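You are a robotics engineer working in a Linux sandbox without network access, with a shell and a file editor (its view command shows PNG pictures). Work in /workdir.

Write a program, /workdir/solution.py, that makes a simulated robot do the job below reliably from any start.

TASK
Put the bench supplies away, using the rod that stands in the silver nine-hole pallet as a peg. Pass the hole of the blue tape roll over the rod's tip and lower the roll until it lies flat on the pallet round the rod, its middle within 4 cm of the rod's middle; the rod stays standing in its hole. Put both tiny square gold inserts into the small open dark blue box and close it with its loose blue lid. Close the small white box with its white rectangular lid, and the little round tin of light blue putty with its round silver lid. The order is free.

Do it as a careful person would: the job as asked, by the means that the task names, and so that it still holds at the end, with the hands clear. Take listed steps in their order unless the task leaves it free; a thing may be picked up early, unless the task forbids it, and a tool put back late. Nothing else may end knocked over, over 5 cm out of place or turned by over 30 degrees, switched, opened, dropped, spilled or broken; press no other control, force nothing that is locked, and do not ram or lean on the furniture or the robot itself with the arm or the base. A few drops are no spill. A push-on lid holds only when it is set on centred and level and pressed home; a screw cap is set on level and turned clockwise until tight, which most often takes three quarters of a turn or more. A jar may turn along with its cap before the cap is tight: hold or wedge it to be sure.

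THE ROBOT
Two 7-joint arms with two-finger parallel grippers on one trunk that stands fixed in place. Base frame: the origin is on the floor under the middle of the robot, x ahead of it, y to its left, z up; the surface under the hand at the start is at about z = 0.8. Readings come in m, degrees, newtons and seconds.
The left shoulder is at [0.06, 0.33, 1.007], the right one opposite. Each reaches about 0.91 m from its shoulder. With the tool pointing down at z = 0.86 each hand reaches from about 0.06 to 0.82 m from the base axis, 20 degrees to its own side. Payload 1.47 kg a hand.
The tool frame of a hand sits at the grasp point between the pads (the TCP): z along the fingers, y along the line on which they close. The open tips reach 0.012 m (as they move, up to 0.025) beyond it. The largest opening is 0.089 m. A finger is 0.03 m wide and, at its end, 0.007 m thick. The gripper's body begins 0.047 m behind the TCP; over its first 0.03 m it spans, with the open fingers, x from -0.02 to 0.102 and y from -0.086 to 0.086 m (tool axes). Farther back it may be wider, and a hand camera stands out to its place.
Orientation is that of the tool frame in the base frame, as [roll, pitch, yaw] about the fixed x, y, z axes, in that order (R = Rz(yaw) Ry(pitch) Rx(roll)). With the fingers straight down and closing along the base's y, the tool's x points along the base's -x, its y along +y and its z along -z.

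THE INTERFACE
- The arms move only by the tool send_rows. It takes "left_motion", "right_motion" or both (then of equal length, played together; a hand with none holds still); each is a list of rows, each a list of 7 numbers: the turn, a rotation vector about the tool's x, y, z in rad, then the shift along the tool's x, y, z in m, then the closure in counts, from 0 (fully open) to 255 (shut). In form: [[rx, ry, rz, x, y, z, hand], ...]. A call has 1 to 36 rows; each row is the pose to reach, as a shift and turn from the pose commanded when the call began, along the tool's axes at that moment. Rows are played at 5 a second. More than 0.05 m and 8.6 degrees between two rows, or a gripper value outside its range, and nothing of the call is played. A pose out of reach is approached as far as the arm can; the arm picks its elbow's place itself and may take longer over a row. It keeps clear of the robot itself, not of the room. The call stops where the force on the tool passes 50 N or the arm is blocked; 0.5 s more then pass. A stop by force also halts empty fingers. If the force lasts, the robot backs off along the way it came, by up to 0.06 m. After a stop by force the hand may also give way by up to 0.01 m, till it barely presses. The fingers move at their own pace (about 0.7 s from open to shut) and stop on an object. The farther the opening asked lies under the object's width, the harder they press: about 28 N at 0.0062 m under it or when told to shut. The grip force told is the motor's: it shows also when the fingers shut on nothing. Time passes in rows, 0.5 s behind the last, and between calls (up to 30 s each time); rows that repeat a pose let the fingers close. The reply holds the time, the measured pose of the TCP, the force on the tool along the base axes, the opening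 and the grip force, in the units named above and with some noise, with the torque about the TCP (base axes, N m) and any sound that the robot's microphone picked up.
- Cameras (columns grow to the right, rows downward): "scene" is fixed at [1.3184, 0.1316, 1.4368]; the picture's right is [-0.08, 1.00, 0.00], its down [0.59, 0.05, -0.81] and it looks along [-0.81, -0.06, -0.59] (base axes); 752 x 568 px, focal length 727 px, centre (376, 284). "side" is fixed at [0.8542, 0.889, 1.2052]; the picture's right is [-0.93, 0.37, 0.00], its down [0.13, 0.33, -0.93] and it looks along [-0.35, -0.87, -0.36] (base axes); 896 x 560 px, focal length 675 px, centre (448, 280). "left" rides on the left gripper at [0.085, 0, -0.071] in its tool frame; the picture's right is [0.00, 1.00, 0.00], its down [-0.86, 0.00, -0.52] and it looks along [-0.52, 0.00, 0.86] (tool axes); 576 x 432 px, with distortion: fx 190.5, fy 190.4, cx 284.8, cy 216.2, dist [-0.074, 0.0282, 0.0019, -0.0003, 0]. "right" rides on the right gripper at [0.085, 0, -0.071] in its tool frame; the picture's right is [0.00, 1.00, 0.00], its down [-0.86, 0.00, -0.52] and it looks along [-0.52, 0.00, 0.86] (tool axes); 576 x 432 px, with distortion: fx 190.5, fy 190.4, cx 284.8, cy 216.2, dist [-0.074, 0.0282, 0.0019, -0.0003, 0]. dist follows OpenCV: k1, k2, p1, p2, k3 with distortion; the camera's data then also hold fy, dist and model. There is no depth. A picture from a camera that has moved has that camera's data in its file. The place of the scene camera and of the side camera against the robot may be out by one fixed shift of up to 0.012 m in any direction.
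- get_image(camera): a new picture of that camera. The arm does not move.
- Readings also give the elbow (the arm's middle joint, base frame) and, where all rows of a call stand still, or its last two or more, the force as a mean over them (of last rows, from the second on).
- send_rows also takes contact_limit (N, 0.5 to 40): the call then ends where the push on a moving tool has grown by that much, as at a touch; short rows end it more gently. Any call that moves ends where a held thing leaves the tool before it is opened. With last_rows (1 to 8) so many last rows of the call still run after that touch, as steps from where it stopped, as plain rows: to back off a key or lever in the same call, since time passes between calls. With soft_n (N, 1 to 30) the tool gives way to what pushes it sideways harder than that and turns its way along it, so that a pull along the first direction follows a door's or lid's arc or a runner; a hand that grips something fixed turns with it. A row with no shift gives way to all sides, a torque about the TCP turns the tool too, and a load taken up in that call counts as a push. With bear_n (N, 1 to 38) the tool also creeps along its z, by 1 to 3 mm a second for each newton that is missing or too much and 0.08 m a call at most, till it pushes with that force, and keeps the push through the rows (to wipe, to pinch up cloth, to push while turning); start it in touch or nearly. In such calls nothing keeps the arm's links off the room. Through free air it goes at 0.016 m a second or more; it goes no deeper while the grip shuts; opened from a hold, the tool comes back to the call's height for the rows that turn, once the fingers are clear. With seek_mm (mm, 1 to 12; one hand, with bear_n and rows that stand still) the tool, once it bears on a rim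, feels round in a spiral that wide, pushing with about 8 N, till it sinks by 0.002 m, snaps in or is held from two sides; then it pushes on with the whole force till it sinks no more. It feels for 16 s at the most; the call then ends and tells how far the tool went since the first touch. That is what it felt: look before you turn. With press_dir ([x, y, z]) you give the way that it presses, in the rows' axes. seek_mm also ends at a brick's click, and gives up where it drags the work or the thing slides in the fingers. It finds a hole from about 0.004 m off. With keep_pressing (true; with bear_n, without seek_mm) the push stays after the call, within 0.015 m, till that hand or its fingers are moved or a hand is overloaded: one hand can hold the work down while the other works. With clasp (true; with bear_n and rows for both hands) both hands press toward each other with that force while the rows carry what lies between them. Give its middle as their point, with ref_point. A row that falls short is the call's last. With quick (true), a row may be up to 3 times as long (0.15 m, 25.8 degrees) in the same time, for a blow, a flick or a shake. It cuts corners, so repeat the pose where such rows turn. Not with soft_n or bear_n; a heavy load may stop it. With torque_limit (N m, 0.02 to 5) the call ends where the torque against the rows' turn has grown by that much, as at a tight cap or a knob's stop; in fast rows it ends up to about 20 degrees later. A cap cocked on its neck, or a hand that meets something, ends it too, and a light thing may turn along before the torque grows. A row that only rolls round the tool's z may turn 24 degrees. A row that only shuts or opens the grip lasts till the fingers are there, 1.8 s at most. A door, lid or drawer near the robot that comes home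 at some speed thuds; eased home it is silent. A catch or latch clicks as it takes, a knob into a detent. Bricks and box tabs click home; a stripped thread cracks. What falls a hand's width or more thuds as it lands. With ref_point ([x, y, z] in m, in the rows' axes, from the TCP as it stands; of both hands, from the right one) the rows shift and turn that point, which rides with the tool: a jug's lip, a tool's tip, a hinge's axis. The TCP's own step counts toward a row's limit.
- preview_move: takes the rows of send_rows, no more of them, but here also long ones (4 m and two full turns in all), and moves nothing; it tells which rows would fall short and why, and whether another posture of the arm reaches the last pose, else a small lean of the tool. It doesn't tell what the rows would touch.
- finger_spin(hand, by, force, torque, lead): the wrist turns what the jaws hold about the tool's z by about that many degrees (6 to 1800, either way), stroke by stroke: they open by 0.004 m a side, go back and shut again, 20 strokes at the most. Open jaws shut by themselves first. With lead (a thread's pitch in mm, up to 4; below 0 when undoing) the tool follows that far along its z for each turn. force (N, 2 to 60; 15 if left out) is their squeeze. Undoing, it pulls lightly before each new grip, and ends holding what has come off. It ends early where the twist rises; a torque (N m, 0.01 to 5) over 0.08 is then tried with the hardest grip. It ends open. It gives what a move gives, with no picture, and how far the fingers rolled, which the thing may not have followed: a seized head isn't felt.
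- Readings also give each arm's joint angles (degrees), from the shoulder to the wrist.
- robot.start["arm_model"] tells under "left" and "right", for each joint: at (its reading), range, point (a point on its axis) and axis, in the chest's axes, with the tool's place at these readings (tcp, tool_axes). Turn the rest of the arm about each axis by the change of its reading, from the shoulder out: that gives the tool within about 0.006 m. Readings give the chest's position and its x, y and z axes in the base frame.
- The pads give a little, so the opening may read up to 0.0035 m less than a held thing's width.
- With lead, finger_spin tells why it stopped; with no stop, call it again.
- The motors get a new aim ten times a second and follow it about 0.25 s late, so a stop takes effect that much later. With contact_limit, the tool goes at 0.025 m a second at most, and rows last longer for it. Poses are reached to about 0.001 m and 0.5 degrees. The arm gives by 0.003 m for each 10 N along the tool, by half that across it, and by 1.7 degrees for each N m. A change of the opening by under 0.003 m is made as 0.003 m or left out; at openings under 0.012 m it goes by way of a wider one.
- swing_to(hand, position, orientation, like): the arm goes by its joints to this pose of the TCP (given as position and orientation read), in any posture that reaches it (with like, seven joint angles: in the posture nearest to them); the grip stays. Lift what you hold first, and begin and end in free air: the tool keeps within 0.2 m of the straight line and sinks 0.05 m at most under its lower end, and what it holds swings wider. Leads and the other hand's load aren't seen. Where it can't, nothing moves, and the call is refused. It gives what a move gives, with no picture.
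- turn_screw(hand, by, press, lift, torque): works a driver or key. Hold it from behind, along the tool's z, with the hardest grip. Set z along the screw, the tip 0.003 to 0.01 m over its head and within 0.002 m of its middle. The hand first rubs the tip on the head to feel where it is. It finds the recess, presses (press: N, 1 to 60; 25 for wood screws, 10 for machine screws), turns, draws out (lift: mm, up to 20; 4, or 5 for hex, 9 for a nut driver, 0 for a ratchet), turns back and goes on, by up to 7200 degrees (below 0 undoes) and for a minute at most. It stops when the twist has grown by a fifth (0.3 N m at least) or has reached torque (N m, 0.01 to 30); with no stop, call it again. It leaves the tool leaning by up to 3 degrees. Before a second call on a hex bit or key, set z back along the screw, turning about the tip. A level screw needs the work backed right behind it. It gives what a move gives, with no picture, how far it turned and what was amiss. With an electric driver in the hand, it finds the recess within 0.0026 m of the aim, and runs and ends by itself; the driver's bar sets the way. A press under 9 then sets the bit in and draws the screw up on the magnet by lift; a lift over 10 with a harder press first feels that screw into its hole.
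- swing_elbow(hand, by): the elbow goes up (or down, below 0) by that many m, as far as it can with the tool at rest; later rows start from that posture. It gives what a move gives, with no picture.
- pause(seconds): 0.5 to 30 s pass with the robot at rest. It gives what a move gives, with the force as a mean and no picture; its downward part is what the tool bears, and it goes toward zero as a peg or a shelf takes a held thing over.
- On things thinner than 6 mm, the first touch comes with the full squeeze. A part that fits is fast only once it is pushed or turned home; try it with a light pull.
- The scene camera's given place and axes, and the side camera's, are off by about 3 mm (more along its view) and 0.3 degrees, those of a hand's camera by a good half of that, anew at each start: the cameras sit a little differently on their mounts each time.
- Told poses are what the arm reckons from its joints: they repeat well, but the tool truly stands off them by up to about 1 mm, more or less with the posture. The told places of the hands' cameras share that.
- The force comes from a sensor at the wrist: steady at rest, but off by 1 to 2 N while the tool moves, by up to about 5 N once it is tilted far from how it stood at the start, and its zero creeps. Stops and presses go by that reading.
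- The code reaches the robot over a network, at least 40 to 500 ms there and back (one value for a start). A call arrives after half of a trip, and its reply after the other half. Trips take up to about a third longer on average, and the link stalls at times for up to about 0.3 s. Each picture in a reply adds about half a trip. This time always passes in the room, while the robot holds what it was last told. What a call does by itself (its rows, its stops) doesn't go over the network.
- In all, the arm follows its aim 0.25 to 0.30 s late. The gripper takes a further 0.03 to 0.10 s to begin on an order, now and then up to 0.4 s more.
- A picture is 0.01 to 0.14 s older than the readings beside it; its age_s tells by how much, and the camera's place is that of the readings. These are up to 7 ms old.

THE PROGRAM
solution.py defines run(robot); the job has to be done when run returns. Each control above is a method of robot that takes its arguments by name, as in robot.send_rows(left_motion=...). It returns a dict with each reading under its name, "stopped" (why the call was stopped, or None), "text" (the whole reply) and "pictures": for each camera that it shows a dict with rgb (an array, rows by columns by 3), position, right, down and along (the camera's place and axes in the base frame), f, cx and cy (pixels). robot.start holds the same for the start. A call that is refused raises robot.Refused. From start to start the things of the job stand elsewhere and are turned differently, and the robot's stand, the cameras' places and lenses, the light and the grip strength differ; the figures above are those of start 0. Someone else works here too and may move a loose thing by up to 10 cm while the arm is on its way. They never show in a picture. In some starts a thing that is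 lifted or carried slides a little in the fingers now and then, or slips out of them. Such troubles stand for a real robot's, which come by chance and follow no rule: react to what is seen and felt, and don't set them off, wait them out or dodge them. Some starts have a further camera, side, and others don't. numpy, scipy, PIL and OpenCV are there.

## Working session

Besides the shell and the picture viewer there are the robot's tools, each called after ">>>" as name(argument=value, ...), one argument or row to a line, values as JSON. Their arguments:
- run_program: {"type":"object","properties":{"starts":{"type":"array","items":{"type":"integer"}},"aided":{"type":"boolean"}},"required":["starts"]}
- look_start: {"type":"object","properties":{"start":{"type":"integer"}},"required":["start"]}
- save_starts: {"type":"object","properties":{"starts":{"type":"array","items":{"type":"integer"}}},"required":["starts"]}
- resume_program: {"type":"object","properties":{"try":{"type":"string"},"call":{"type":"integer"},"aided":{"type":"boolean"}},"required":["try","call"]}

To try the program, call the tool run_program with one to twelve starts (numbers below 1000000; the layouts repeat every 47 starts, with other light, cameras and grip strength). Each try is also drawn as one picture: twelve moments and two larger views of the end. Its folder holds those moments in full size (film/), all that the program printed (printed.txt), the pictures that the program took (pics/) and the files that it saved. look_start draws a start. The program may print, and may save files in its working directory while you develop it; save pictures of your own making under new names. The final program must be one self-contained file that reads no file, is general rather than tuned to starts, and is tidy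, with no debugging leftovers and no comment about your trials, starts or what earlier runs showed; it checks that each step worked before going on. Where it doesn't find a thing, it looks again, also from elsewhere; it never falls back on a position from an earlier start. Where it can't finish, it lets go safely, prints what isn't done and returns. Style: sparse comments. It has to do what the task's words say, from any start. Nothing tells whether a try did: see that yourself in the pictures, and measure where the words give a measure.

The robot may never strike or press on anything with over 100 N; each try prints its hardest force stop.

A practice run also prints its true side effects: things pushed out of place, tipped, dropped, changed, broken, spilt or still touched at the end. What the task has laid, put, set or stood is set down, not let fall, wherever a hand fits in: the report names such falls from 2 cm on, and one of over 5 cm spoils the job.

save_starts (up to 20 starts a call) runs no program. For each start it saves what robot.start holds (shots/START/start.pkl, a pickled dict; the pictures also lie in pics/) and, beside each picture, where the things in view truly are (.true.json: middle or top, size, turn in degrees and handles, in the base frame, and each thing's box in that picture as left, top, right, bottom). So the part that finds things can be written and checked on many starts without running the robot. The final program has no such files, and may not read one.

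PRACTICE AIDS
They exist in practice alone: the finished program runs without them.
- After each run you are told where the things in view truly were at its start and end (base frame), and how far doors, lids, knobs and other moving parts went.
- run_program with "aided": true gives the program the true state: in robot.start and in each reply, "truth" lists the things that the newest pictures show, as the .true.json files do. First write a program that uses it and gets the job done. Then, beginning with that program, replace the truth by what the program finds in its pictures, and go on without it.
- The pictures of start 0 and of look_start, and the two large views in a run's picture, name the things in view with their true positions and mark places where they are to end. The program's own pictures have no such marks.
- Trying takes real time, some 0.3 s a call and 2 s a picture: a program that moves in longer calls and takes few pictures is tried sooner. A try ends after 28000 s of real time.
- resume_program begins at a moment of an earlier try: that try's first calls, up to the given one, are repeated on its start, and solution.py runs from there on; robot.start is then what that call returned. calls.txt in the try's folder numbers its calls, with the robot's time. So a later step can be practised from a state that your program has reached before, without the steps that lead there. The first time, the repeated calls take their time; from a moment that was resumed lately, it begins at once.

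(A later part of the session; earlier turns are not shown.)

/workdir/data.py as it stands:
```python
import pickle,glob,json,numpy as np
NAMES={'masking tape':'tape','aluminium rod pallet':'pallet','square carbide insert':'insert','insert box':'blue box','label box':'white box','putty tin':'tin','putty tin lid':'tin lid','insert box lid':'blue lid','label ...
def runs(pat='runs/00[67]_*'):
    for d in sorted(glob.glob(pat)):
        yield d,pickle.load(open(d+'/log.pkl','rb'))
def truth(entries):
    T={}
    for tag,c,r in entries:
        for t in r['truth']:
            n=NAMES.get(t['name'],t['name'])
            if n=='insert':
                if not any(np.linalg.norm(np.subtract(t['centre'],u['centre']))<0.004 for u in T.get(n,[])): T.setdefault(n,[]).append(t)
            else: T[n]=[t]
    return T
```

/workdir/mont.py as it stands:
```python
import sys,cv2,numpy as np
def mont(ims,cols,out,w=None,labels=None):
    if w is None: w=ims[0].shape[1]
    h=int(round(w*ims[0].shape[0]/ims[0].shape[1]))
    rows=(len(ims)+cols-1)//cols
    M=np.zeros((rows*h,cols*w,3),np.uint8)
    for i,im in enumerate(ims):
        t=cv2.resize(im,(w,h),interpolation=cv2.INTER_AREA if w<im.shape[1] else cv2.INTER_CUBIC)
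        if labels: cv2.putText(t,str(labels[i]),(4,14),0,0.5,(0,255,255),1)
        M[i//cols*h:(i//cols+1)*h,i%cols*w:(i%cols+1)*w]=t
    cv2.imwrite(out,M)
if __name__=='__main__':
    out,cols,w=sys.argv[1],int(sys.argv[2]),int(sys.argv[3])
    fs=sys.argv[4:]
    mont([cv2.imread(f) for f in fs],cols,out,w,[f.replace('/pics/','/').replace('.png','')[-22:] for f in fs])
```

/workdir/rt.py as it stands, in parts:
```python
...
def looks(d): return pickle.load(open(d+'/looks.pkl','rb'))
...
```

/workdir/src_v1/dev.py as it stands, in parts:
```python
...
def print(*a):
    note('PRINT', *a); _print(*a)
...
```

```bash
cd /workdir && wc src/job.py && sed -n 1,330p src/job.py
```

```text
  617  3061 29570 src/job.py


# ---------------------------------------------------------------- holds and places

CRUISE = BENCH + 0.06
RELEASE = 0.009
LEANS = (0, 8, 16, 24, 32, 42, 52)
LIDS = {"white lid": ("white box", 0.01), "blue lid": ("blue box", 0.01),
        "tin lid": ("putty tin", 0.0045)}  # what it closes, and how deep it sinks over the rim


@dataclass(frozen=True, eq=False)
class Hold:
    held: Thing   # in the tool frame
    width: float
    spare: float  # from the finger tips down to the thing's underside
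    cost: float

    @property
    def opening(self):
        return self.width + (0.011 if self.held.kind is INSERT else 0.016)


@lru_cache(maxsize=None)
def holds(kind):
    """Ways to have a level thing between the finger tips."""
    spares = [kind.size[2] * (0.2 if kind.size[2] > 0.01 else 0.1)]
    if kind is TAPE:
        grips, spares = [(0.0208, 0, 0, side * 0.0455) for side in (1, -1)], [0.005, 0.011]
    elif kind is INSERT:
        grips = [(kind.size[0], 0, ahead, 0) for ahead in (0, 0.008, -0.008, 0.012, -0.012)]
    else:
        grips = [(kind.size[0], 90, 0, 0), (kind.size[1], 0, 0, 0)][:2 if kind.period else 1]
    ways = []
    for (width, yaw, ahead, beside), spare, lean in product(grips, spares, LEANS):
        pose = Pose(np.zeros(3), 0, lean)
        pad = pose.to_room(np.array(list(product(
            np.linspace(-0.015, 0.015, 61), [0], finger_reach(width) - np.linspace(0, 0.03, 61)))))
        lowest = pad[:, 2].min()
        centre = pad[pad[:, 2] < lowest + kind.size[2] - spare, 0].mean()
        thing = Thing.resting(kind, (centre + ahead, beside), yaw, lowest - spare)
        if not (ahead and lean):
            cost = (lean / 30) ** 2 + 50 * abs(ahead) + 10 * width + 150 * spare
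            ways.append(Hold(pose.take(thing), width, spare, cost))
    return ways


def level_poses(arm, held, goal, askew=0):
    """Tool poses that have the held thing level, and placed and turned like the goal."""
    up = held.axes[:, 2]
    lean = np.degrees(np.arctan2(up[0], -up[2]))
    period = held.kind.period or 20
    heading = goal.yaw + askew - bearing(tool_axes(0, lean) @ held.axes[:, 0])
    heading = nearest_angle(heading if held.kind.period else 0, arm.azimuth(goal.middle), period)
    count = 180 // period
    return [Pose.bringing(held.middle, goal.middle, heading + k * period, lean)
            for k in range(-count, count + 1)]


def grasp_options(thing, arm, held):
    askew = (0, 14, -14, 28, -28, 40, -40) if thing.kind is INSERT else (0,)
    return [((turn / 20) ** 2, pose) for turn in askew
            for pose in level_poses(arm, held, thing, turn)]


def lid_options(box, arm, held):
    goal = Thing.resting(held.kind, box.middle, box.yaw, box.top)
    return [(0, pose) for pose in level_poses(arm, held, goal)]


def insert_options(box, arm, held):
    """Over the middle of the box, with the finger tips as deep in its mouth as they fit."""
    options, fingers = [], gripper_points(0.022)
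    first = nearest_angle(box.yaw, arm.azimuth(box.middle), 30)
    for turn, lean in product(range(-90, 91, 30), LEANS):
        pose = Pose.bringing(held.middle, box.middle, first + turn, lean)
        points = pose.to_room(np.r_[fingers, held.corners])
        pose = pose.lifted(lift_needed(points, [box], 0.002, over=0.001))
        fall = pose.to_room(held.middle)[2] - held.kind.size[2] / 2 - box.bottom - box.kind.wall
        if fall < 0.048:
            options.append((ramp(fall, 0.038, 0.048) ** 2 * 2, pose))
    return options


def tape_options(pallet, rod, arm, held):
    """Round the rod, and set in from it toward the middle of the pallet."""
    inward, options = bearing(pallet.middle - rod.middle), []
    for turn in (0, 40, -40, 72, -72):
        place = rod.middle + spin(inward + turn)[:, 0] * (0.013 + 0.005 * abs(turn) / 72)
        goal = Thing.resting(TAPE, place, on=pallet.top)
        options += [((turn / 100) ** 2, pose) for pose in level_poses(arm, held, goal)]
    return options


# ---------------------------------------------------------------- the job

SURVEY = np.array([(0.5, -0.28), (0.7, -0.28), (0.7, -0.06), (0.7, 0.16), (0.5, 0.16), (0.5, -0.06)])


def mistakable(found, known):
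    """Whether a sighting is rather a part of a known thing, or lies inside the blue box."""
    if found.kind is INSERT and known.kind is BLUE_BOX:
        return apart(found.middle, known.middle) < 0.02
    return (found.kind.tint == known.kind.tint and known.top > found.bottom + 0.003
            and apart(found.middle, known.middle) < 0.4 * (found.kind.size[0] + known.kind.size[0]))


class Job:
    def __init__(self, robot):
        self.robot = robot
        readings = dict(robot.start)
        self.arms = [Arm(robot, readings, name) for name in ("right", "left")]
        self.things = {}
        self.rod_offset = None
        self.area = None
        self.survey_shifts = cycle(np.array([(0, 0), (0.1, 0.12), (-0.05, -0.04), (0.14, 0)]))
        self.known_bench = []
        self.blocked = []
        self.carried = {}  # where each thing that has been in a hand left it
        self.gold = 0
        self.put_away = set()

    @property
    def rods(self):
        """The rod, or as long as its hole isn't known, one for every hole."""
        rods = [rod_in(self.things["pallet"], hole) for hole in HOLES if "pallet" in self.things]
        if not rods or self.rod_offset is None:
            return rods
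        place = self.things["pallet"].middle + self.rod_offset
        return [min(rods, key=lambda rod: apart(rod.middle, place))]

    def obstacles(self, *but):
        return [thing for name, thing in self.things.items() if name not in but] + self.rods

    # -------------------------------------------- getting about

    def clear_of_things(self, arm, pose, floor=BENCH, margin=0.015):
        points = pose.to_room(arm.body())
        return pose.lifted(max(0, lift_needed(points, self.obstacles(), margin, floor, 0.01)))

    def route(self, arm, goal):
        arm.keep_elbow_up()
        way = [arm.pose, *arm.pose.steps_to(goal, 0.025)]
        far = not arm.pose.near(goal, 0.06, 20)
        points = np.array([pose.to_room(arm.body(0.025)) for pose in way])
        lift = lift_needed(points, self.obstacles(), 0.025 if far else 0.012,
                           CRUISE if far else BENCH, 0.015 if far else 0.008)
        straight = np.array([pose.position[2] for pose in way])
        heights = ndimage.grey_dilation(straight + np.maximum(lift, 0),
                                        structure=np.array([-0.06, -0.03, 0, 0, 0, -0.03, -0.06]))
        if lift.max() > 0:
            way = [pose.lifted(by) for pose, by in zip(way, heights - straight)]
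            arm.follow([*way, goal])
        else:
            arm.move(goal)

    def rest(self, arm):
        if not arm.pose.near(arm.rest, 0.02, 10):
            if arm.pose.position[2] < 1.04:
                way = np.linspace(arm.pose.numbers, arm.rest.numbers, 3)[1]
                self.route(arm, Pose(np.r_[way[:2], 1.08], *way[3:]))
            arm.swing_to_rest()

    def travel(self, arm, goal):
        for other in self.arms:
            if other is not arm:
                self.rest(other)
        self.route(arm, goal)

    # -------------------------------------------- finding things

    def nearest_arm(self, point):
        return min(self.arms, key=lambda arm: apart(arm.shoulder, point))

    def view_from_above(self, arm, point, twist=0, height=1.075):
        eye = np.r_[point[:2], height]
        for _ in range(80):
            pose = Pose.bringing(CAMERA, eye, arm.azimuth(eye) + twist, 0 if twist else 20)
            if arm.stretch(pose) > 0.61:
                eye[:2] += 0.02 * (arm.shoulder - eye)[:2]
            elif arm.overhang(pose) > 3:
                eye = arm.shoulder + spin(1) @ (eye - arm.shoulder)
        self.travel(arm, self.clear_of_things(arm, pose))
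        return arm.look()

    def fixed_views(self):
        return [View(self.robot.get_image(camera=camera)["pictures"][camera])
                for camera in ("scene", "side") if camera in self.robot.start["pictures"]]

    def recognise(self, name, views, centre, radius, levels=None):
        """Note the thing's place if a hand's view plainly shows it within the radius."""
        guesses = [guess for on in levels or self.levels(name)
                   for guess in search(KINDS[name], views, centre, radius, on)]
        for guess in sorted(guesses, key=lambda guess: -guess.match)[:8]:
            found = confirm(guess, views, 0.8)
            if found and not any(mistakable(found, thing) for thing in self.obstacles(name)):
                self.things[name] = found
                return True
        return False

    def levels(self, name):
        """Heights of what a fallen thing may lie on."""
        if name not in self.carried:
            return [BENCH]
        return sorted({BENCH, BENCH + 0.022} | {
            round(thing.top, 3) for other, thing in self.things.items()
            if other != name and apart(thing.middle, self.carried[name]) < 0.12})

    def locate_area(self, views):
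        guesses = [guess.middle for kind in KINDS.values() if kind is not INSERT
                   for guess in search(kind, views, (0.45, 0), 0.75, count=3)[:1]]
        self.area = spin(np.clip(bearing(np.median(guesses or [UP], axis=0)), -50, 50))
        for arm in self.arms:
            if arm.azimuth(0.5 * self.area[:, 0]) < 22:
                arm.rightmost = min(0, arm.azimuth(self.area @ (*SURVEY[0], 0)))

    def survey(self):
        """Look over the whole bench for all that isn't known."""
        for arm in self.arms:
            arm.opening = GAPS[-1]
            self.rest(arm)
        views = self.fixed_views()
        if self.area is None:
            self.locate_area(views + [arm.look() for arm in self.arms])
        spots = (SURVEY + next(self.survey_shifts)) @ self.area[:2, :2].T
        for arm in self.arms:
            mine = [spot for spot in spots if self.nearest_arm(spot) is arm]
            views += [self.view_from_above(arm, spot) for spot in mine]
            if mine:
                middle = (np.mean(mine, axis=0) + 0.45 * self.area[:2, 0]) / 2
                views += [self.view_from_above(arm, middle, twist) for twist in (70, -70)]
        centre = 0.6 * self.area[:, 0]
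        wanted = [name for name in KINDS if name not in {*self.things, *self.put_away}]
        for name in [name for name in wanted if not self.recognise(name, views, centre, 0.7)]:
            note("MISSING at first", name)  # DEV
            for guess in search(KINDS[name], views, centre, 0.65)[:2]:
                views.append(self.view_from_above(self.nearest_arm(guess.middle), guess.middle))
            self.recognise(name, views, centre, 0.7)
        self.adjust(views)
        note_things(self, "survey")  # DEV

    def adjust(self, views):
        """Calibrate the hands' cameras on the things, and tell the rod's hole and the free room."""
        marks = [thing for thing in self.things.values() if thing.bottom < BENCH + 0.002]
        for arm in self.arms:
            calibrate(arm.mount, marks, [view for view in views if view.mount is arm.mount])
            arm.rightmost = min([arm.rightmost] + [arm.azimuth(mark.middle) for mark in marks])
        for name, thing in self.things.items():
            self.things[name] = confirm(thing, views, 0.8) or thing
        self.known_bench += [thing.middle[:2] for thing in self.things.values()]
        if "pallet" in self.things:
            rod = max(self.rods, key=lambda rod: rod_contrast(rod, views))
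            self.rod_offset = rod.middle - self.things["pallet"].middle

    def notice(self, view, wanted):
        """Bring the things in view up to date; tells whether the wanted one is among them."""
        missed = []
        for name, thing in self.things.items():
            close = apart(thing.middle, view.eye) < 0.2 and view.shows(thing.corners).mean() > 0.8
            if close or name == wanted:
                found = confirm(thing, [view])
                self.things[name] = found or thing
                if not found:
                    missed.append(name)
        for name in list(missed):
            thing = self.things[name]
            if self.recognise(name, [view], thing.middle, 0.13, [thing.bottom]):
                note("moved", name, apart(thing.middle, self.things[name].middle))  # DEV
                missed.remove(name)
        return wanted not in missed

    def watch(self, arm, name):
        """Look until the thing is seen to lie still; tells whether it was."""
        for _ in range(6):
            before = self.things[name]
            if not self.notice(arm.look(), name):
                note("unseen", name)  # DEV
                return False
            if apart(before.middle, self.things[name].middle) < 0.003:
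                return True
        return False

    def look_around(self, name, arm):
        """Look for a thing from several sides of the place where it was last."""
        place, views = self.things[name].middle, []
        for twist in (0, 60, -60):
            eye = place + spin(arm.azimuth(place))[:, 1] * 0.08 * np.sign(twist)
            views.append(self.view_from_above(arm, eye, twist, 1.04))
            if name not in self.carried and self.notice(views[-1], name):
                return
        if not self.recognise(name, views, place, 0.25):
            del self.things[name]
            raise Trouble(f"the {name} is not to be seen")
        note("refound", name, self.things[name].middle, self.things[name].match)  # DEV

    def find(self, *names):
        if not all(name in self.things for name in names):
            self.survey()
        for name in names:
            if name not in self.things:
                raise Trouble(f"the {name} was not found")

    # -------------------------------------------- choosing poses

    def cheapest(self, arm, options, gap, obstacles):
        """The best of the (cost, pose) options for reach, free room and the way there."""
        other = next(other for other in self.arms if other is not arm)
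        here, body, ranked = arm.pose, gripper_points(round(gap, 3)), []
        for cost, pose in options:
            cost += arm.strain(pose) + 0.3 * (not here.near(pose, 0.15, 6))
            cost += 4 * ramp(apart(pose.position, other.rest.position), 0.28, 0.14) ** 2
            cost += 3 * sum(pose.near(failed, 0.004, 10) for failed in self.blocked)
            ranked.append((cost, pose))
        best = (np.inf, None)
        for cost, pose in sorted(ranked, key=lambda option: option[0]):
            if cost >= best[0]:
                break
            points = pose.to_room(body)
            near = [thing for thing in obstacles if apart(thing.middle, pose.position) < 0.4]
            room = clearance(points, near)
            rise = lift_needed(points, near, 0.02, CRUISE, 0.015)
            cost += 5 * ramp(room, 0.014, 0) ** 2 + 0.3 * arm.strain(pose.lifted(max(rise, 0.02)), 0.655)
            if room > 0.002 and cost < best[0]:
                best = (cost, pose)
        return best

    def choose_grasp(self, name, target, places):
        """The arm, hold and pose that serve best both for taking the thing and for placing it."""
        thing, grasps, best = self.things[name], [], (np.inf, None)
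        for arm, hold in product(self.arms, holds(KINDS[name])):
```

```bash
cd /workdir && sed -n 331,800p src/job.py; cat src/dev.py; cat build.py; cat exp/inject.py exp/drops.py
```

```text
            cost, pose = self.cheapest(arm, grasp_options(thing, arm, hold.held), hold.opening,
                                       self.obstacles(name))
            grasps.append((cost + hold.cost, arm, hold, pose))
        for cost, arm, hold, pose in sorted(grasps, key=lambda grasp: grasp[0]):
            if cost >= best[0]:
                break
            cost += self.cheapest(arm, places(arm, hold.held), hold.width + RELEASE,
                                  self.obstacles(name, target))[0]
            if cost < best[0]:
                best = (cost, (arm, hold, pose))
        return best[1]

    def bench_options(self, toward, arm, held):
        """Free places on the bench, the nearer to a point the better."""
        hull = cv2.convexHull(np.float32(self.known_bench))
        grid = np.mgrid[-0.2:0.21:0.04, -0.2:0.21:0.04].reshape(2, -1).T + toward[:2]
        free = [spot for spot in raised(grid, BENCH)
                if cv2.pointPolygonTest(hull, spot[:2], True) > 0.02
                and all(apart(spot, thing.middle) > 0.7 * (thing.kind.size[1] + held.kind.size[1])
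                        for thing in self.things.values())]
        return [(20 * apart(spot, toward), pose)
                for spot in sorted(free, key=lambda spot: apart(spot, toward))[:8]
                for pose in level_poses(arm, held, Thing.resting(held.kind, spot, arm.azimuth(spot)))]

    # -------------------------------------------- taking and bringing

    def fetch(self, name, target, places):
        """Take the thing with a hand that can also place it, if need be by way of the other."""
        seen = False
        for _ in range(8):
            grasp = self.choose_grasp(name, target, places)
            if not grasp:
                self.hand_across(name, target)
                seen = False
                continue
            arm, hold, pose = grasp
            arm.opening = hold.opening
            height = 0.045 if arm.stretch(pose.lifted(0.045)) < 0.635 else 0.025
            above = self.clear_of_things(arm, pose.lifted(height))
            if seen and arm.pose.near(above, 0.02, 8):
                note("grasp", name, arm.name, pose.numbers, hold.width, hold.held.middle)  # DEV
                self.route(arm, above)
                self.take(name, arm, hold, pose)
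                return arm
            self.travel(arm, above)
            seen = self.watch(arm, name)
            if not seen:
                self.look_around(name, arm)
        raise Trouble(f"the {name} could not be brought into view")

    def hand_across(self, name, target):
        ends = [self.things[end].middle for end in (name, target or name)]
        if self.nearest_arm(ends[0]) is self.nearest_arm(ends[1]):
            raise Trouble(f"no hand gets at the {name} and its place")
        between = np.array([0.5, 0.05 * self.nearest_arm(ends[1]).side])
        self.set_down(name, self.fetch(name, None, partial(self.bench_options, between)), between)

    def take(self, name, arm, hold, pose):
        if arm.feel(pose.lifted(0.004)):
            self.blocked.append(pose)
            raise Trouble(f"something is in the way at the {name}")
        before = self.things[name]
        thing = refine(before, [arm.look()])
        note("   close", thing.match, thing.middle - before.middle)  # DEV
        if thing.match < 0.45 or apart(thing.middle, before.middle) > 0.005:
            raise Trouble(f"the {name} is not between the fingers")
        swing = finger_reach(hold.width) - finger_reach(arm.read("finger_gap"))
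        height = hold.spare + swing * np.cos(np.radians(pose.lean))
        pose = pose.shifted((thing.middle - before.middle) * [0.5, 0.5, 0])
        if arm.feel(pose.lifted(-height - 0.004), 0.001, 2.5):
            note("   touch", arm.pose.position[2] + height - pose.position[2])  # DEV
            pose = pose.lifted(arm.pose.position[2] + height - pose.position[2])
        arm.move(pose, 0.002)
        arm.grip(0)
        note("   gap", arm.read("finger_gap"), "mount", arm.mount)  # DEV
        if not -0.004 < arm.read("finger_gap") - hold.width < 0.006:
            self.blocked.append(pose)
            raise Trouble(f"the fingers did not get the {name}")
        ahead = arm.pose.take(self.things.pop(name)).middle[0]
        arm.held = replace(hold.held, middle=np.array([ahead, *hold.held.middle[1:]]))

    def bring(self, arm, target, places, lookout):
        """Carry the load near its place; gives the pose for that as the target is seen now."""
        seen = False
        for _ in range(8):
            _, pose = self.cheapest(arm, places(arm, arm.held), arm.read("finger_gap") + RELEASE,
                                    self.obstacles(target))
            if not pose:
                raise Trouble(f"this hold does not get at the {target}")
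            stand = self.clear_of_things(arm, pose.shifted(spin(pose.heading) @ lookout))
            if seen and arm.pose.near(stand, 0.015, 8):
                note("place", target, pose.numbers, "held", arm.held.middle, arm.held.match)  # DEV
                note_place(self, arm, target)  # DEV
                return pose
            self.travel(arm, stand)
            seen = self.watch(arm, target)
            if not seen:
                self.look_around(target, arm)
        raise Trouble(f"the {target} could not be brought into view")

    def let_go(self, name, arm):
        self.things[name] = arm.pose.carry(arm.held)
        self.carried[name] = self.things[name].middle
        self.withdraw(arm)

    def withdraw(self, arm):
        if arm.gripping:
            arm.grip(min(arm.read("finger_gap") + RELEASE, GAPS[-1]))
        arm.move(self.clear_of_things(arm, arm.pose.lifted(0.015), CRUISE), 0.015)

    def set_down(self, name, arm, toward):
        for _ in range(3):
            _, pose = self.cheapest(arm, self.bench_options(toward, arm, arm.held),
                                    arm.read("finger_gap") + RELEASE, self.obstacles())
            if not pose:
                break
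            self.travel(arm, self.clear_of_things(arm, pose, CRUISE))
            if not arm.feel(pose.lifted(0.01)):
                break
            self.blocked.append(pose)
        self.lower_and_let_go(name, arm)

    def lower_and_let_go(self, name, arm):
        arm.feel(arm.pose.lifted(BENCH - 0.01 - arm.pose.carry(arm.held).bottom), 0.0015)
        self.let_go(name, arm)
        laid = self.things[name]
        self.things[name] = Thing.resting(laid.kind, laid.middle, laid.yaw)

    def recover(self, name):
        """Leave both hands empty and clear, and know where the thing is."""
        for arm in self.arms:
            aside = partial(self.set_down, toward=arm.pose.position)
            for put_down in (aside, aside, self.lower_and_let_go):
                if arm.held and arm.gripping:
                    with suppress(Trouble, self.robot.Refused):
                        put_down(name, arm)
            if arm.held and not arm.gripping:
                load, arm.held = arm.pose.carry(arm.held), None
                self.things[name] = Thing.resting(load.kind, load.middle, load.yaw)
                self.carried[name] = load.middle
            if not arm.held and not arm.pose.near(arm.rest, 0.02, 10):
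                self.withdraw(arm)
                if name in self.carried and name in self.things:
                    arm.opening = GAPS[-1]
                    self.look_around(name, arm)

    # -------------------------------------------- the steps

    def put_lid_on(self, name):
        target, depth = LIDS[name]

        def places(arm, held):
            return lid_options(self.things[target], arm, held)

        self.find(name, target)
        arm = self.fetch(name, target, places)
        for _ in range(4):
            on_rim = self.bring(arm, target, places, (-0.045, 0, 0.02))
            self.route(arm, self.clear_of_things(arm, on_rim.lifted(0.02)))
            entered, snapped = self.seat(arm, on_rim, depth)
            if entered:
                self.let_go(name, arm)
                if snapped or self.press_home(arm, self.things[target], self.things[name], depth):
                    del self.things[target]
                    self.put_away |= {name, target}
                    return
                break
            arm.move(arm.pose.lifted(depth + 0.012), 0.005)
            if not arm.held.match:
                break
        raise Trouble(f"the {name} does not go on")

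    def seat(self, arm, on_rim, depth):
        """Lower the lid, feel for the fit and press; tells whether it entered and snapped."""
        def entered():
            note("lid sunk", on_rim.position[2] - arm.pose.position[2])  # DEV
            return on_rim.position[2] - arm.pose.position[2] > 0.4 * depth

        if arm.feel(on_rim.lifted(0.005)) or not arm.feel(on_rim.lifted(-depth - 0.004), 0.001):
            note("lid missed", on_rim.position[2] - arm.pose.position[2])  # DEV
            return False, False
        snapped = not entered() and arm.press(14, seek_mm=3)
        snapped = snapped or entered() and any(arm.press(force) for force in (12, 18))
        return snapped or entered(), snapped

    def press_home(self, arm, box, lid, depth):
        """Press the lid's middle with shut fingers; tells whether it then lies as low as shut."""
        here = arm.pose
        tip = np.array([-0.015 * np.clip(here.lean / 4, -1, 1), 0, finger_reach(0)])
        top = np.r_[lid.middle[:2], box.top + lid.kind.size[2] - depth]
        shut = Pose.bringing(tip, top, here.heading, here.lean)
        arm.move(here.lifted(max(0, shut.position[2] + 0.025 - here.position[2])))
        arm.grip(0)
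        arm.move(shut.lifted(0.025))
        touched = arm.feel(shut.lifted(-0.005), 0.0015)
        height = arm.pose.position[2] - shut.position[2]
        home = touched and height < 0.8 * depth and (arm.press(28) or height < 0.002)
        note("press home", touched, height, home)  # DEV
        self.withdraw(arm)
        return home

    def put_insert_in(self, name):
        if name in self.things or name not in self.carried:
            self.lay_insert_in(name)
        self.find("blue box")
        place = self.things["blue box"].middle
        view = self.view_from_above(self.nearest_arm(place), place, height=1.0)
        self.notice(view, "blue box")
        before, self.gold = self.gold, gold_inside(self.things["blue box"], view)
        note("gold", self.gold)  # DEV
        if not self.recognise(name, [view], place, 0.15, [BENCH]) and self.gold < before + 0.02:
            self.survey()
        if name in self.things or apart(self.carried[name], place) > 0.06:
            raise Trouble(f"the {name} is not in the box")
        self.put_away.add(name)

    def lay_insert_in(self, name):
        def places(arm, held):
            return insert_options(self.things["blue box"], arm, held)

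        self.find(name, "blue box")
        arm = self.fetch(name, "blue box", places)
        for _ in range(4):
            pose = self.bring(arm, "blue box", places, (-0.015, 0, 0.025))
            self.route(arm, self.clear_of_things(arm, pose.lifted(0.02)))
            arm.feel(pose, 0.002, 2.5)
            box = refine(self.things["blue box"], [arm.look()])
            note("insert", arm.pose.position[2] - pose.position[2], arm.pose.to_room(arm.held.middle) - box.middle, box.match)  # DEV
            if (box.match > 0.5 and arm.pose.near(pose, 0.004, 3)
                    and apart(box.middle, arm.pose.to_room(arm.held.middle)) < 0.004):
                self.let_go(name, arm)
                del self.things[name]
                return
            arm.move(arm.pose.lifted(0.025), 0.01)
        raise Trouble(f"the {name} could not be brought over the box")

    def put_tape_on(self, name):
        def places(arm, held):
            return tape_options(self.things["pallet"], self.rods[0], arm, held)

        self.find(name, "pallet")
        arm = self.fetch(name, "pallet", places)
        for _ in range(3):
            pose = self.bring(arm, "pallet", places, (0, 0, 0.097))
            arm.move(pose.lifted(0.092))
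            if not arm.feel(pose.lifted(0.015)) and arm.feel(pose.lifted(-0.01), 0.0015):
                break
            note("tape missed", arm.pose.position[2] - pose.position[2])  # DEV
            arm.move(pose.lifted(0.097), 0.015)
        else:
            raise Trouble(f"the {name} does not go over the rod")
        note("tape", arm.pose.position[2] - pose.position[2], "pallet", self.things["pallet"].match)  # DEV
        self.let_go(name, arm)
        place = self.things[name].middle
        self.things[name] = Thing.resting(TAPE, place, on=self.things["pallet"].top)
        if not self.notice(self.view_from_above(arm, place), name):
            self.look_around(name, arm)
        tape = self.things[name]
        if (abs(tape.bottom - self.things["pallet"].top) > 0.005
                or apart(tape.middle, self.rods[0].middle) > 0.026):
            raise Trouble(f"the {name} does not lie round the rod")
        self.put_away.add(name)

    def attempt(self, step, name):
        try:
            step(name)
            note("DONE", name)  # DEV
        except (Trouble, self.robot.Refused) as trouble:
            print(f"{name}: {trouble}")
            with suppress(Trouble, self.robot.Refused):
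                self.recover(name)


def run(robot):
    job = Job(robot)
    inserts = {"first insert", "second insert"}
    steps = {"white lid": job.put_lid_on, "tin lid": job.put_lid_on,
             "first insert": job.put_insert_in, "second insert": job.put_insert_in,
             "blue lid": job.put_lid_on, "tape roll": job.put_tape_on}
    for _, name, _ in product(range(3), steps, range(3)):
        if name not in job.put_away and (name != "blue lid" or inserts <= job.put_away):
            job.attempt(steps[name], name)
    for arm in job.arms:
        with suppress(Trouble, robot.Refused):
            job.rest(arm)
    left = [name for name in steps if name not in job.put_away]
    print("Not done: " + ", ".join(left) if left else "All is put away.")


# ---- development only
import pickle, time, traceback
_LOG, _PICS, _STATE = [], [], {"t": 0, "n": 0, "truth": {}, "last": {}, "elbow": 0}
_ALL = []
_NAMES = {'masking tape': 'tape roll', 'aluminium rod pallet': 'pallet', 'insert box': 'blue box', 'label box': 'white box', 'putty tin': 'putty tin', 'putty tin lid': 'tin lid', 'insert box lid': 'blue lid', 'label box lid': 'white lid', 'carbide rod blank': 'rod', 'square carbide insert': 'insert'}
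def _fmt(x):
    if isinstance(x, (float, np.floating)): return ('%.4f' % x).replace('0.', '.', 1) if abs(x) < 1 else '%.3f' % x if abs(x) < 1.5 else '%.1f' % x
    if isinstance(x, (np.ndarray, list, tuple)): return '[' + ' '.join(map(_fmt, x)) + ']'
    return str(x)
def note(*a): _LOG.append('%3d %5.1f ' % (_STATE["n"], _STATE["t"]) + ' '.join(map(_fmt, a)))
def _true(name, near):
    c = _STATE["truth"].get('insert' if 'insert' in name else name)
    return min(c, key=lambda t: apart(t['centre'], near)) if c else None
def note_things(job, tag):
    out = []
    for n, t in [*job.things.items(), *(('rod', r) for r in job.rods[:1])]:
        u = _true(n, t.middle)
        out.append('%s %.2f' % (n, t.match) + (' %.0fmm' % (1000 * apart(u['centre'], t.middle)) if u else _fmt(t.middle[:2])))
    note(tag, '; '.join(out), 'MISSING' if len(job.things) < len(KINDS) else '')
def note_place(job, arm, target):
    load = arm.pose.carry(arm.held); name = next(n for n, k in KINDS.items() if k is load.kind)
    box = job.things[target]; a, b = _true(name, load.middle), _true(target, box.middle)
    if a and b:
        R = spin(arm.pose.heading)
        note('   err load', (load.middle - a['centre']) @ R, 'box', (box.middle - b['centre']) @ R, 'tilt', a['tilt'], float(np.degrees(np.arccos(min(1, load.axes[2, 2])))))
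class _Robot:
    def __init__(s, robot):
        s.r, s.start, s.Refused = robot, robot.start, robot.Refused
        s.take(robot.start)
    def take(s, rep):
        _STATE["t"] = rep.get('time_s', _STATE["t"])
        _STATE["last"].update({k: v for k, v in rep.items() if k not in ('pictures', 'text')})
        fresh = {}
        for t in rep.get('truth') or []:
            if t['name'] in _NAMES: fresh.setdefault(_NAMES[t['name']], []).append(t)
        if 'insert' in fresh: fresh['insert'] += _STATE["truth"].get('insert', [])[:40]
        _STATE["truth"].update(fresh)
        if 'right_elbow' in rep: _ALL.append((_STATE['n'], {k: v for k, v in rep.items() if k.startswith(('left_', 'right_'))}))
        if 'right_elbow' in rep: _STATE["elbow"] = min(_STATE["elbow"], rep['right_elbow'][1])
    def __getattr__(s, name):
        def call(**kw):
            rep = getattr(s.r, name)(**kw)
            _STATE["n"] += 1
            s.take(rep)
            if name == 'get_image': _PICS.append((_STATE["n"], kw['camera'], dict(_STATE["last"])))
            odd = {k: v for k, v in rep.items() if k not in s.start and not any(w in k for w in ('mean force', 'joints allow', 'taken', 'truth', 'stopped in row', 'heard', 'so far'))}
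            if rep.get('heard', 'snap') != 'snap': odd['heard'] = rep['heard']
            if odd or (rep.get('stopped') and 'as much as was asked' not in rep['stopped']): note('  >>', name, {k: v for k, v in kw.items() if k in ('bear_n', 'seek_mm')}, (rep.get('stopped') or '').split(';')[0][-40:], str(odd).replace('tool went since the first touch', 'went')[:200])
            return rep
        return call
_run, _print = run, print
def print(*a):
    note('PRINT', *a); _print(*a)
def run(robot):
    t0 = time.process_time()
    try:
        _run(_Robot(robot))
    except Exception:
        print(traceback.format_exc()[-700:])
    note('end cpu', time.process_time() - t0, 'elbow', _STATE["elbow"])
    open('notes.txt', 'w').write('\n'.join(_LOG) + '\n')
    pickle.dump(_ALL, open('all.pkl', 'wb'))
    pickle.dump(_PICS, open('looks.pkl', 'wb'))
import sys
final='final' in sys.argv
s=''.join(open(f'src/{p}.py').read() for p in ('vision','arms','job'))
if final: s=''.join(l for l in s.splitlines(True) if '# DEV' not in l)
else:
    s+=open('src/dev.py').read()
    for extra in sys.argv[1:]: s+=open(extra).read()
open('solution.py','w').write(s); compile(s,'solution.py','exec'); print(len(s.splitlines()),'lines')

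import random
_INJ = {"p": 0.5, "late": 0.0, "armed": False, "left": 99}
_base = _Robot.__getattr__
def _inject(s, name):
    call = _base(s, name)
    if name != 'send_rows': return call
    def send(**kw):
        key = next(k for k in kw if k.endswith('_motion')); hand = key.split('_')[0]; rows = kw[key]
        gap = _STATE["last"][hand + '_finger_gap']; shut = rows[0][6] > 254
        holding = shut and gap > 0.003 and _STATE["last"][hand + '_finger_force'] > 5
        first = holding and _INJ["armed"]
        _INJ["armed"] = shut and not holding
        if holding and 'bear_n' not in kw and _INJ["left"] > 0 and random.random() < (_INJ["p"] if first else _INJ["late"]):
            _INJ["left"] -= 1
            k = random.randrange(min(len(rows), 16)); c = float(np.interp(gap + 0.008, GAPS, CLOSURES))
            note("INJECT row", k, "of", len(rows), "first" if first else "late")
            rows = rows[:k] + [r[:6] + [c] for r in (rows + rows[-1:] * 3)[k:k + 3]]
            call(**{**kw, key: rows})
            rep = call(**{key: [[0] * 6 + [255]] * 2}); rep['stopped'] = 'left'
            return rep
        return call(**kw)
    return send
_Robot.__getattr__ = _inject
_look_around = Job.look_around
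def _la(self, name, arm):
    place = self.things[name].middle
    try: _look_around(self, name, arm)
    finally:
        c = [t for t in _STATE["truth"].get('insert' if 'insert' in name else name, [])][:2]
        t = min(c, key=lambda t: apart(t['centre'], place))
        f = self.things.get(name)
        note("INJECT truth", name, t['centre'], 'tilt', t.get('tilt'), 'err', None if f is None else float(np.linalg.norm(f.middle - t['centre'])))
Job.look_around = _la

def _run(robot):
    job = Job(robot); _INJ["p"] = 1
    for name, step in (("white lid", job.put_lid_on), ("tin lid", job.put_lid_on), ("first insert", job.put_insert_in), ("second insert", job.put_insert_in), ("blue lid", job.put_lid_on), ("tape roll", job.put_tape_on)):
        _INJ["left"] = 2
        for _ in range(4):
            if name not in job.put_away and (name in job.things or name not in job.carried):
                job.attempt(step, name)
    print(job.put_away)
```

```bash
cd /workdir && cat rt.py ed.py sm.sh; ls runs | tail -30; ls runs/013_start24; grep -h "INJECT truth" runs/014_*/notes.txt | cut -c1-140
```

```text
import sys,pickle,json,glob,os
exec(open('solution.py').read().split('# ---- development only')[0])
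def note(*a): pass
from mont import mont
from data import NAMES
np.set_printoptions(precision=1,suppress=True,linewidth=200)
def picture(d,n,c):
    f=[x for x in sorted(glob.glob(d+'/pics/*.png')) if '/000_' not in x][[x[0] for x in looks(d)].index(n)][:-4]; j=json.load(open(f+'.json'))
    p={k:np.array(v) if isinstance(v,list) else v for k,v in j.items()}; p['rgb']=cv2.imread(f+'.png')[:,:,::-1].copy(); return p
def rpose(r,c):
    o=r[c+'_orientation']; return Pose(np.array(r[c+'_position']),o[2],-o[1],o[0])
def looks(d): return pickle.load(open(d+'/looks.pkl','rb'))
def view(d,n,c,r,mount=None,mask=True):
    if c in('scene','side'): return View(picture(d,n,c))
    v=View(picture(d,n,c),np.zeros(6) if mount is None else mount)
    for b in gripper_blocks(r[c+'_finger_gap'])[:9*mask]: v.hide(rpose(r,c).to_room(np.array(list(product(*b.T)))))
    return v
def draw(v,things,scale=1,box=None,at=None):
    im=v.picture['rgb'][:,:,::-1].copy()
    im=cv2.resize(im,None,fx=scale,fy=scale,interpolation=cv2.INTER_CUBIC)
    for t in things:
        _,px,n=v.outline(t)
        for a,b in zip(px,n):
            if abs(a).max()<2000: cv2.circle(im,tuple(int(x) for x in (a+.5)*scale),1,(0,255,0),-1)
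    if box is not None: im=cv2.getRectSubPix(im,(box*scale,box*scale),tuple(float(x) for x in ((v.project(things[0].middle) if at is None else np.array(at))+.5)*scale))
    return im
if __name__=='__main__':
    d=glob.glob('runs/'+sys.argv[1])[0]; a,b=int(sys.argv[2]),int(sys.argv[3])
    L=[x for x in looks(d) if a<=x[0]<=b][:12]; crop=len(sys.argv)>4
    ims=[picture(d,n,c)['rgb'][:,:,::-1] for n,c,r in L]
    mont([i[90:300,148:428] if crop else i for i in ims],min(len(L),4 if crop else 3),'v/a.png',400 if crop else 520,[x[0] for x in L])
class Fake:
    class Refused(Exception): pass
    def __init__(s,k): s.start=pickle.load(open(f'shots/{k}/start.pkl','rb'))
def survey_views(d): 
    L=looks(d); n=int([l for l in open(d+'/notes.txt') if 'survey' in l][0].split()[0])
    return [view(d,*x) for x in L if x[0]<=n]
def edit(f,*pairs):
    s=open(f).read()
    for a,b in pairs:
        if isinstance(a,tuple):
            i=s.index(a[0]); j=s.index(a[1],i) if a[1] else len(s); s=s[:i]+b+s[j:]
        else:
            assert s.count(a)==1,(a,s.count(a)); s=s.replace(a,b)
    open(f,'w').write(s)
#!/bin/bash
# summary of the notes of a run
for d in runs/$1_start*; do echo "== $d"; grep -E "${2:->>|PRINT|moved|unseen|refit|refound|missed|press home|end cpu|MISSING|INJECT}" $d/notes.txt | grep -v -E "swing_elbow|All is put" | sed -E "s/send_rows \{'bear_n': 14, 'seek_mm': 3\}/seek/; s/gain, or is held from two sides//; s/\.0000/0/g; s/^ *([0-9]+) +[0-9.]+ +/\1 /" | cut -c1-${3:-150}; done
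008_start0
008_start8
009_start1
009_start23
009_start3
009_start6
009_start8
010_start1
010_start23
010_start6
011_start10
011_start11
011_start14
011_start15
011_start17
011_start2
011_start5
011_start7
012_start10
013_start13
013_start24
013_start30
013_start4
013_start58
013_start62
014_start12
014_start16
014_start19
014_start22
015_start19
all.pkl
calls.txt
film
film.png
looks.pkl
notes.txt
pics
printed.txt
solution.py
 62 114.3 INJECT truth white lid [.4190 .1480 .8060] tilt 0 err .0007
 84 150.9 INJECT truth white lid [.4210 .1500 .8060] tilt 0 err .0005
129 228.4 INJECT truth tin lid [.4210 .0140 .8030] tilt 0 err .0008
151 265.8 INJECT truth tin lid [.4880 -.1100 .8030] tilt 0 err .0010
196 340.4 INJECT truth first insert [.6730 .1600 .8020] tilt 0 err .0011
218 375.6 INJECT truth first insert [.6250 .1690 .8020] tilt 0 err .1584
237 403.0 INJECT truth first insert [.6830 .3330 .8020] tilt 0 err .1723
281 471.6 INJECT truth second insert [.6830 .3310 .8060] tilt 90 err .1636
293 490.8 INJECT truth second insert [.5950 .1730 .8040] tilt 180 err None
316 528.1 INJECT truth blue lid [.4450 .2550 .8060] tilt 0 err .0009
338 566.4 INJECT truth blue lid [.5050 .2050 .8060] tilt 0 err .0007
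383 650.0 INJECT truth tape roll [.6650 .0220 .8120] tilt 0 err .0023
405 686.3 INJECT truth tape roll [.6680 .0140 .8120] tilt 0 err .0018
 62 104.0 INJECT truth white lid [.5240 .1900 .8060] tilt 0 err .0005
 84 136.4 INJECT truth white lid [.5900 .2100 .8060] tilt 0 err .0001
137 229.1 INJECT truth tin lid [.4190 .0300 .8030] tilt 0 err .0004
159 260.6 INJECT truth tin lid [.4260 .0990 .8030] tilt 180 err .0002
221 364.0 INJECT truth first insert [.7640 .1730 .8020] tilt 0 err .0008
243 393.5 INJECT truth first insert [.8060 .2940 .8020] tilt 0 err .1253
287 454.2 INJECT truth second insert [.6820 .3270 .8040] tilt 180 err .0693
309 483.9 INJECT truth second insert [.7470 .3050 .8020] tilt 180 err .0008
353 546.4 INJECT truth blue lid [.6320 .3220 .8060] tilt 0 err .0003
375 579.9 INJECT truth blue lid [.6490 .3810 .8060] tilt 180 err .0003
447 741.4 INJECT truth blue lid [.5940 .2870 .8060] tilt 180 err .0001
518 898.8 INJECT truth blue lid [.5810 .2780 .8060] tilt 180 err .0003
543 943.1 INJECT truth tape roll [.6890 .0280 .8120] tilt 180 err .0009
565 978.8 INJECT truth tape roll [.7790 -.1050 .8530] tilt 119 err None
 62 109.2 INJECT truth white lid [.4890 .1160 .8060] tilt 0 err .0009
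 84 145.2 INJECT truth white lid [.5260 .1120 .8260] tilt 53 err .0088
 96 164.9 INJECT truth white lid [.5260 .1120 .8260] tilt 53 err None
120 203.0 INJECT truth tin lid [.4200 -.0140 .8030] tilt 0 err .0007
143 238.3 INJECT truth tin lid [.4230 -.0130 .8030] tilt 0 err .0007
187 308.8 INJECT truth first insert [.6650 .3200 .8040] tilt 0 err .0653
209 342.8 INJECT truth first insert [.7140 .2750 .8020] tilt 0 err .0054
231 376.8 INJECT truth first insert [.7140 .2750 .8020] tilt 0 err .0054
253 410.5 INJECT truth first insert [.7140 .2750 .8020] tilt 0 err .0055
275 444.1 INJECT truth second insert [.7180 .2750 .8020] tilt 0 err .0105
297 476.8 INJECT truth second insert [.7180 .2750 .8020] tilt 0 err .0104
322 513.5 INJECT truth second insert [.7180 .2750 .8020] tilt 0 err .0104
348 552.4 INJECT truth second insert [.7180 .2750 .8020] tilt 0 err .0104
370 590.8 INJECT truth blue lid [.6220 .3490 .8060] tilt 0 err .0006
392 627.9 INJECT truth blue lid [.6370 .3580 .8060] tilt 0 err .0007
435 703.7 INJECT truth tape roll [.6690 -.0120 .8120] tilt 0 err .0018
457 743.6 INJECT truth tape roll [.5520 -.2070 .8770] tilt 1 err .0012
 62 108.6 INJECT truth white lid [.4940 .2520 .8060] tilt 0 err .0007
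 79 135.6 INJECT truth white lid [.4940 .2520 .8060] tilt 0 err .0003
 96 162.4 INJECT truth white lid [.4940 .2520 .8060] tilt 0 err .0001
113 189.8 INJECT truth white lid [.4940 .2520 .8060] tilt 0 err .0003
138 231.5 INJECT truth tin lid [.4230 .0100 .8030] tilt 0 err .0007
163 267.3 INJECT truth tin lid [.4120 .0120 .8030] tilt 0 err .0012
208 336.0 INJECT truth first insert [.7470 .1820 .8020] tilt 0 err .0006
230 367.8 INJECT truth first insert [.7000 .1990 .8020] tilt 0 err .0005
274 428.0 INJECT truth second insert [.5440 .3340 .8020] tilt 0 err .0009
296 461.5 INJECT truth second insert [.5390 .3080 .8020] tilt 180 err .0011
341 529.6 INJECT truth blue lid [.4270 .3010 .8060] tilt 0 err .0003
363 564.4 INJECT truth blue lid [.4460 .3010 .8060] tilt 0 err .0007
408 639.2 INJECT truth tape roll [.5890 -.0050 .8120] tilt 0 err .0019
430 672.8 INJECT truth tape roll [.5950 -.0030 .8120] tilt 0 err .0019
```

```bash
cd /workdir && python3 - <<'E'
import pickle
L=pickle.load(open('runs/014_start19/looks.pkl','rb'))
n,c,r=[x for x in L if x[0]<=84][-1]
for t in r['truth']: print({k:v for k,v in t.items() if k not in('handles','box','boxes')})
E
grep -h "touch" runs/01[134]_*/notes.txt | awk '{print $NF}' | sort -g | awk '{a[NR]=$1} END {print NR, a[1],a[int(NR*.05)],a[int(NR*.5)],a[int(NR*.95)],a[NR]}'; grep -h -A3 "grasp white" runs/014_start19/notes.txt | head -4; cat data.py | head -30; cat mont.py
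```

```text
{'name': 'masking tape', 'centre': [0.668, -0.013, 0.812], 'size': [0.112, 0.112, 0.025], 'yaw': 93.0, 'tilt': 0, 'foot_top_z': [0.8, 0.825]}
{'name': 'aluminium rod pallet', 'centre': [0.591, -0.234, 0.833], 'size': [0.15, 0.14, 0.065], 'yaw': -61.0, 'tilt': 0, 'foot_top_z': [0.8, 0.865]}
{'name': 'square carbide insert', 'centre': [0.749, 0.133, 0.802], 'size': [0.013, 0.013, 0.005], 'yaw': 113.0, 'tilt': 0, 'foot_top_z': [0.8, 0.805]}
{'name': 'insert box', 'centre': [0.659, 0.314, 0.823], 'size': [0.031, 0.047, 0.047], 'yaw': -58.0, 'tilt': 0, 'foot_top_z': [0.8, 0.847]}
{'name': 'square carbide insert', 'centre': [0.714, 0.275, 0.802], 'size': [0.013, 0.013, 0.005], 'yaw': -114.0, 'tilt': 0, 'foot_top_z': [0.8, 0.805]}
{'name': 'label box', 'centre': [0.561, 0.083, 0.822], 'size': [0.031, 0.053, 0.044], 'yaw': -130.0, 'tilt': 0, 'foot_top_z': [0.8, 0.844]}
{'name': 'putty tin', 'centre': [0.534, -0.049, 0.806], 'size': [0.038, 0.038, 0.011], 'yaw': 164.0, 'tilt': 0, 'foot_top_z': [0.8, 0.811]}
{'name': 'label box lid', 'centre': [0.526, 0.112, 0.826], 'size': [0.035, 0.057, 0.012], 'yaw': -130.0, 'tilt': 53, 'foot_top_z': [0.8, 0.852]}
{'name': 'insert box lid', 'centre': [0.42, 0.246, 0.806], 'size': [0.035, 0.051, 0.012], 'yaw': 180.0, 'tilt': 0, 'foot_top_z': [0.8, 0.812]}
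{'name': 'putty tin lid', 'centre': [0.42, -0.014, 0.803], 'size': [0.046, 0.046, 0.006], 'yaw': 180.0, 'tilt': 0, 'foot_top_z': [0.8, 0.806]}
{'name': 'carbide rod blank', 'centre': [0.536, -0.221, 0.894], 'size': [0.01, 0.01, 0.1], 'yaw': -61.0, 'tilt': 0, 'foot_top_z': [0.844, 0.944]}
{'name': 'ruby tipped master pin', 'centre': [0.43, -0.43, 0.852], 'size': [0.01, 0.01, 0.088], 'yaw': 180.0, 'tilt': 0, 'foot_top_z': [0.808, 0.896]}
{'name': 'master pin stand', 'centre': [0.43, -0.43, 0.82], 'size': [0.04, 0.04, 0.04], 'yaw': 180.0, 'tilt': 0, 'foot_top_z': [0.8, 0.84]}
{'name': 'machine hatch door', 'centre': [0.44, -0.596, 1.366], 'moves': 'slides', 'axis': [-1.0, 0.0, 0.0], 'now': 0.0, 'shut_open': [0.0, 0.37]}
{'name': 'felt oiling block', 'centre': [0.44, 0.45, 0.812], 'size': [0.05, 0.034, 0.024], 'yaw': -165.0, 'tilt': 0, 'foot_top_z': [0.8, 0.824]}
{'name': 'steel setting block', 'centre': [0.832, -0.016, 0.811], 'size': [0.062, 0.15, 0.022], 'yaw': 180.0, 'tilt': 0, 'foot_top_z': [0.8, 0.822]}
181 -0.0098]} -0.0047]} .0002 .0007 .0012
 43  78.4 grasp white lid left [.4203 .1161 .8267 -89.9 .0000] .0350 [.0000 -.0000 .0207]
 47  83.7    close 1.000 [-.0001 .0001 -.0000]
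 48  87.0    touch .0003
 50  90.3    gap .0343 mount [-.0003 .0002 -.0013 .0017 -.0020 .0040]
import pickle,glob,json,numpy as np
NAMES={'masking tape':'tape','aluminium rod pallet':'pallet','square carbide insert':'insert','insert box':'blue box','label box':'white box','putty tin':'tin','putty tin lid':'tin lid','insert box lid':'blue lid','label box lid':'white lid','carbide rod blank':'rod'}
def runs(pat='runs/00[67]_*'):
    for d in sorted(glob.glob(pat)):
        yield d,pickle.load(open(d+'/log.pkl','rb'))
def truth(entries):
    T={}
    for tag,c,r in entries:
        for t in r['truth']:
            n=NAMES.get(t['name'],t['name'])
            if n=='insert':
                if not any(np.linalg.norm(np.subtract(t['centre'],u['centre']))<0.004 for u in T.get(n,[])): T.setdefault(n,[]).append(t)
            else: T[n]=[t]
    return T
import sys,cv2,numpy as np
def mont(ims,cols,out,w=None,labels=None):
    if w is None: w=ims[0].shape[1]
    h=int(round(w*ims[0].shape[0]/ims[0].shape[1]))
    rows=(len(ims)+cols-1)//cols
    M=np.zeros((rows*h,cols*w,3),np.uint8)
    for i,im in enumerate(ims):
        t=cv2.resize(im,(w,h),interpolation=cv2.INTER_AREA if w<im.shape[1] else cv2.INTER_CUBIC)
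        if labels: cv2.putText(t,str(labels[i]),(4,14),0,0.5,(0,255,255),1)
        M[i//cols*h:(i//cols+1)*h,i%cols*w:(i%cols+1)*w]=t
    cv2.imwrite(out,M)
if __name__=='__main__':
    out,cols,w=sys.argv[1],int(sys.argv[2]),int(sys.argv[3])
    fs=sys.argv[4:]
    mont([cv2.imread(f) for f in fs],cols,out,w,[f.replace('/pics/','/').replace('.png','')[-22:] for f in fs])
```

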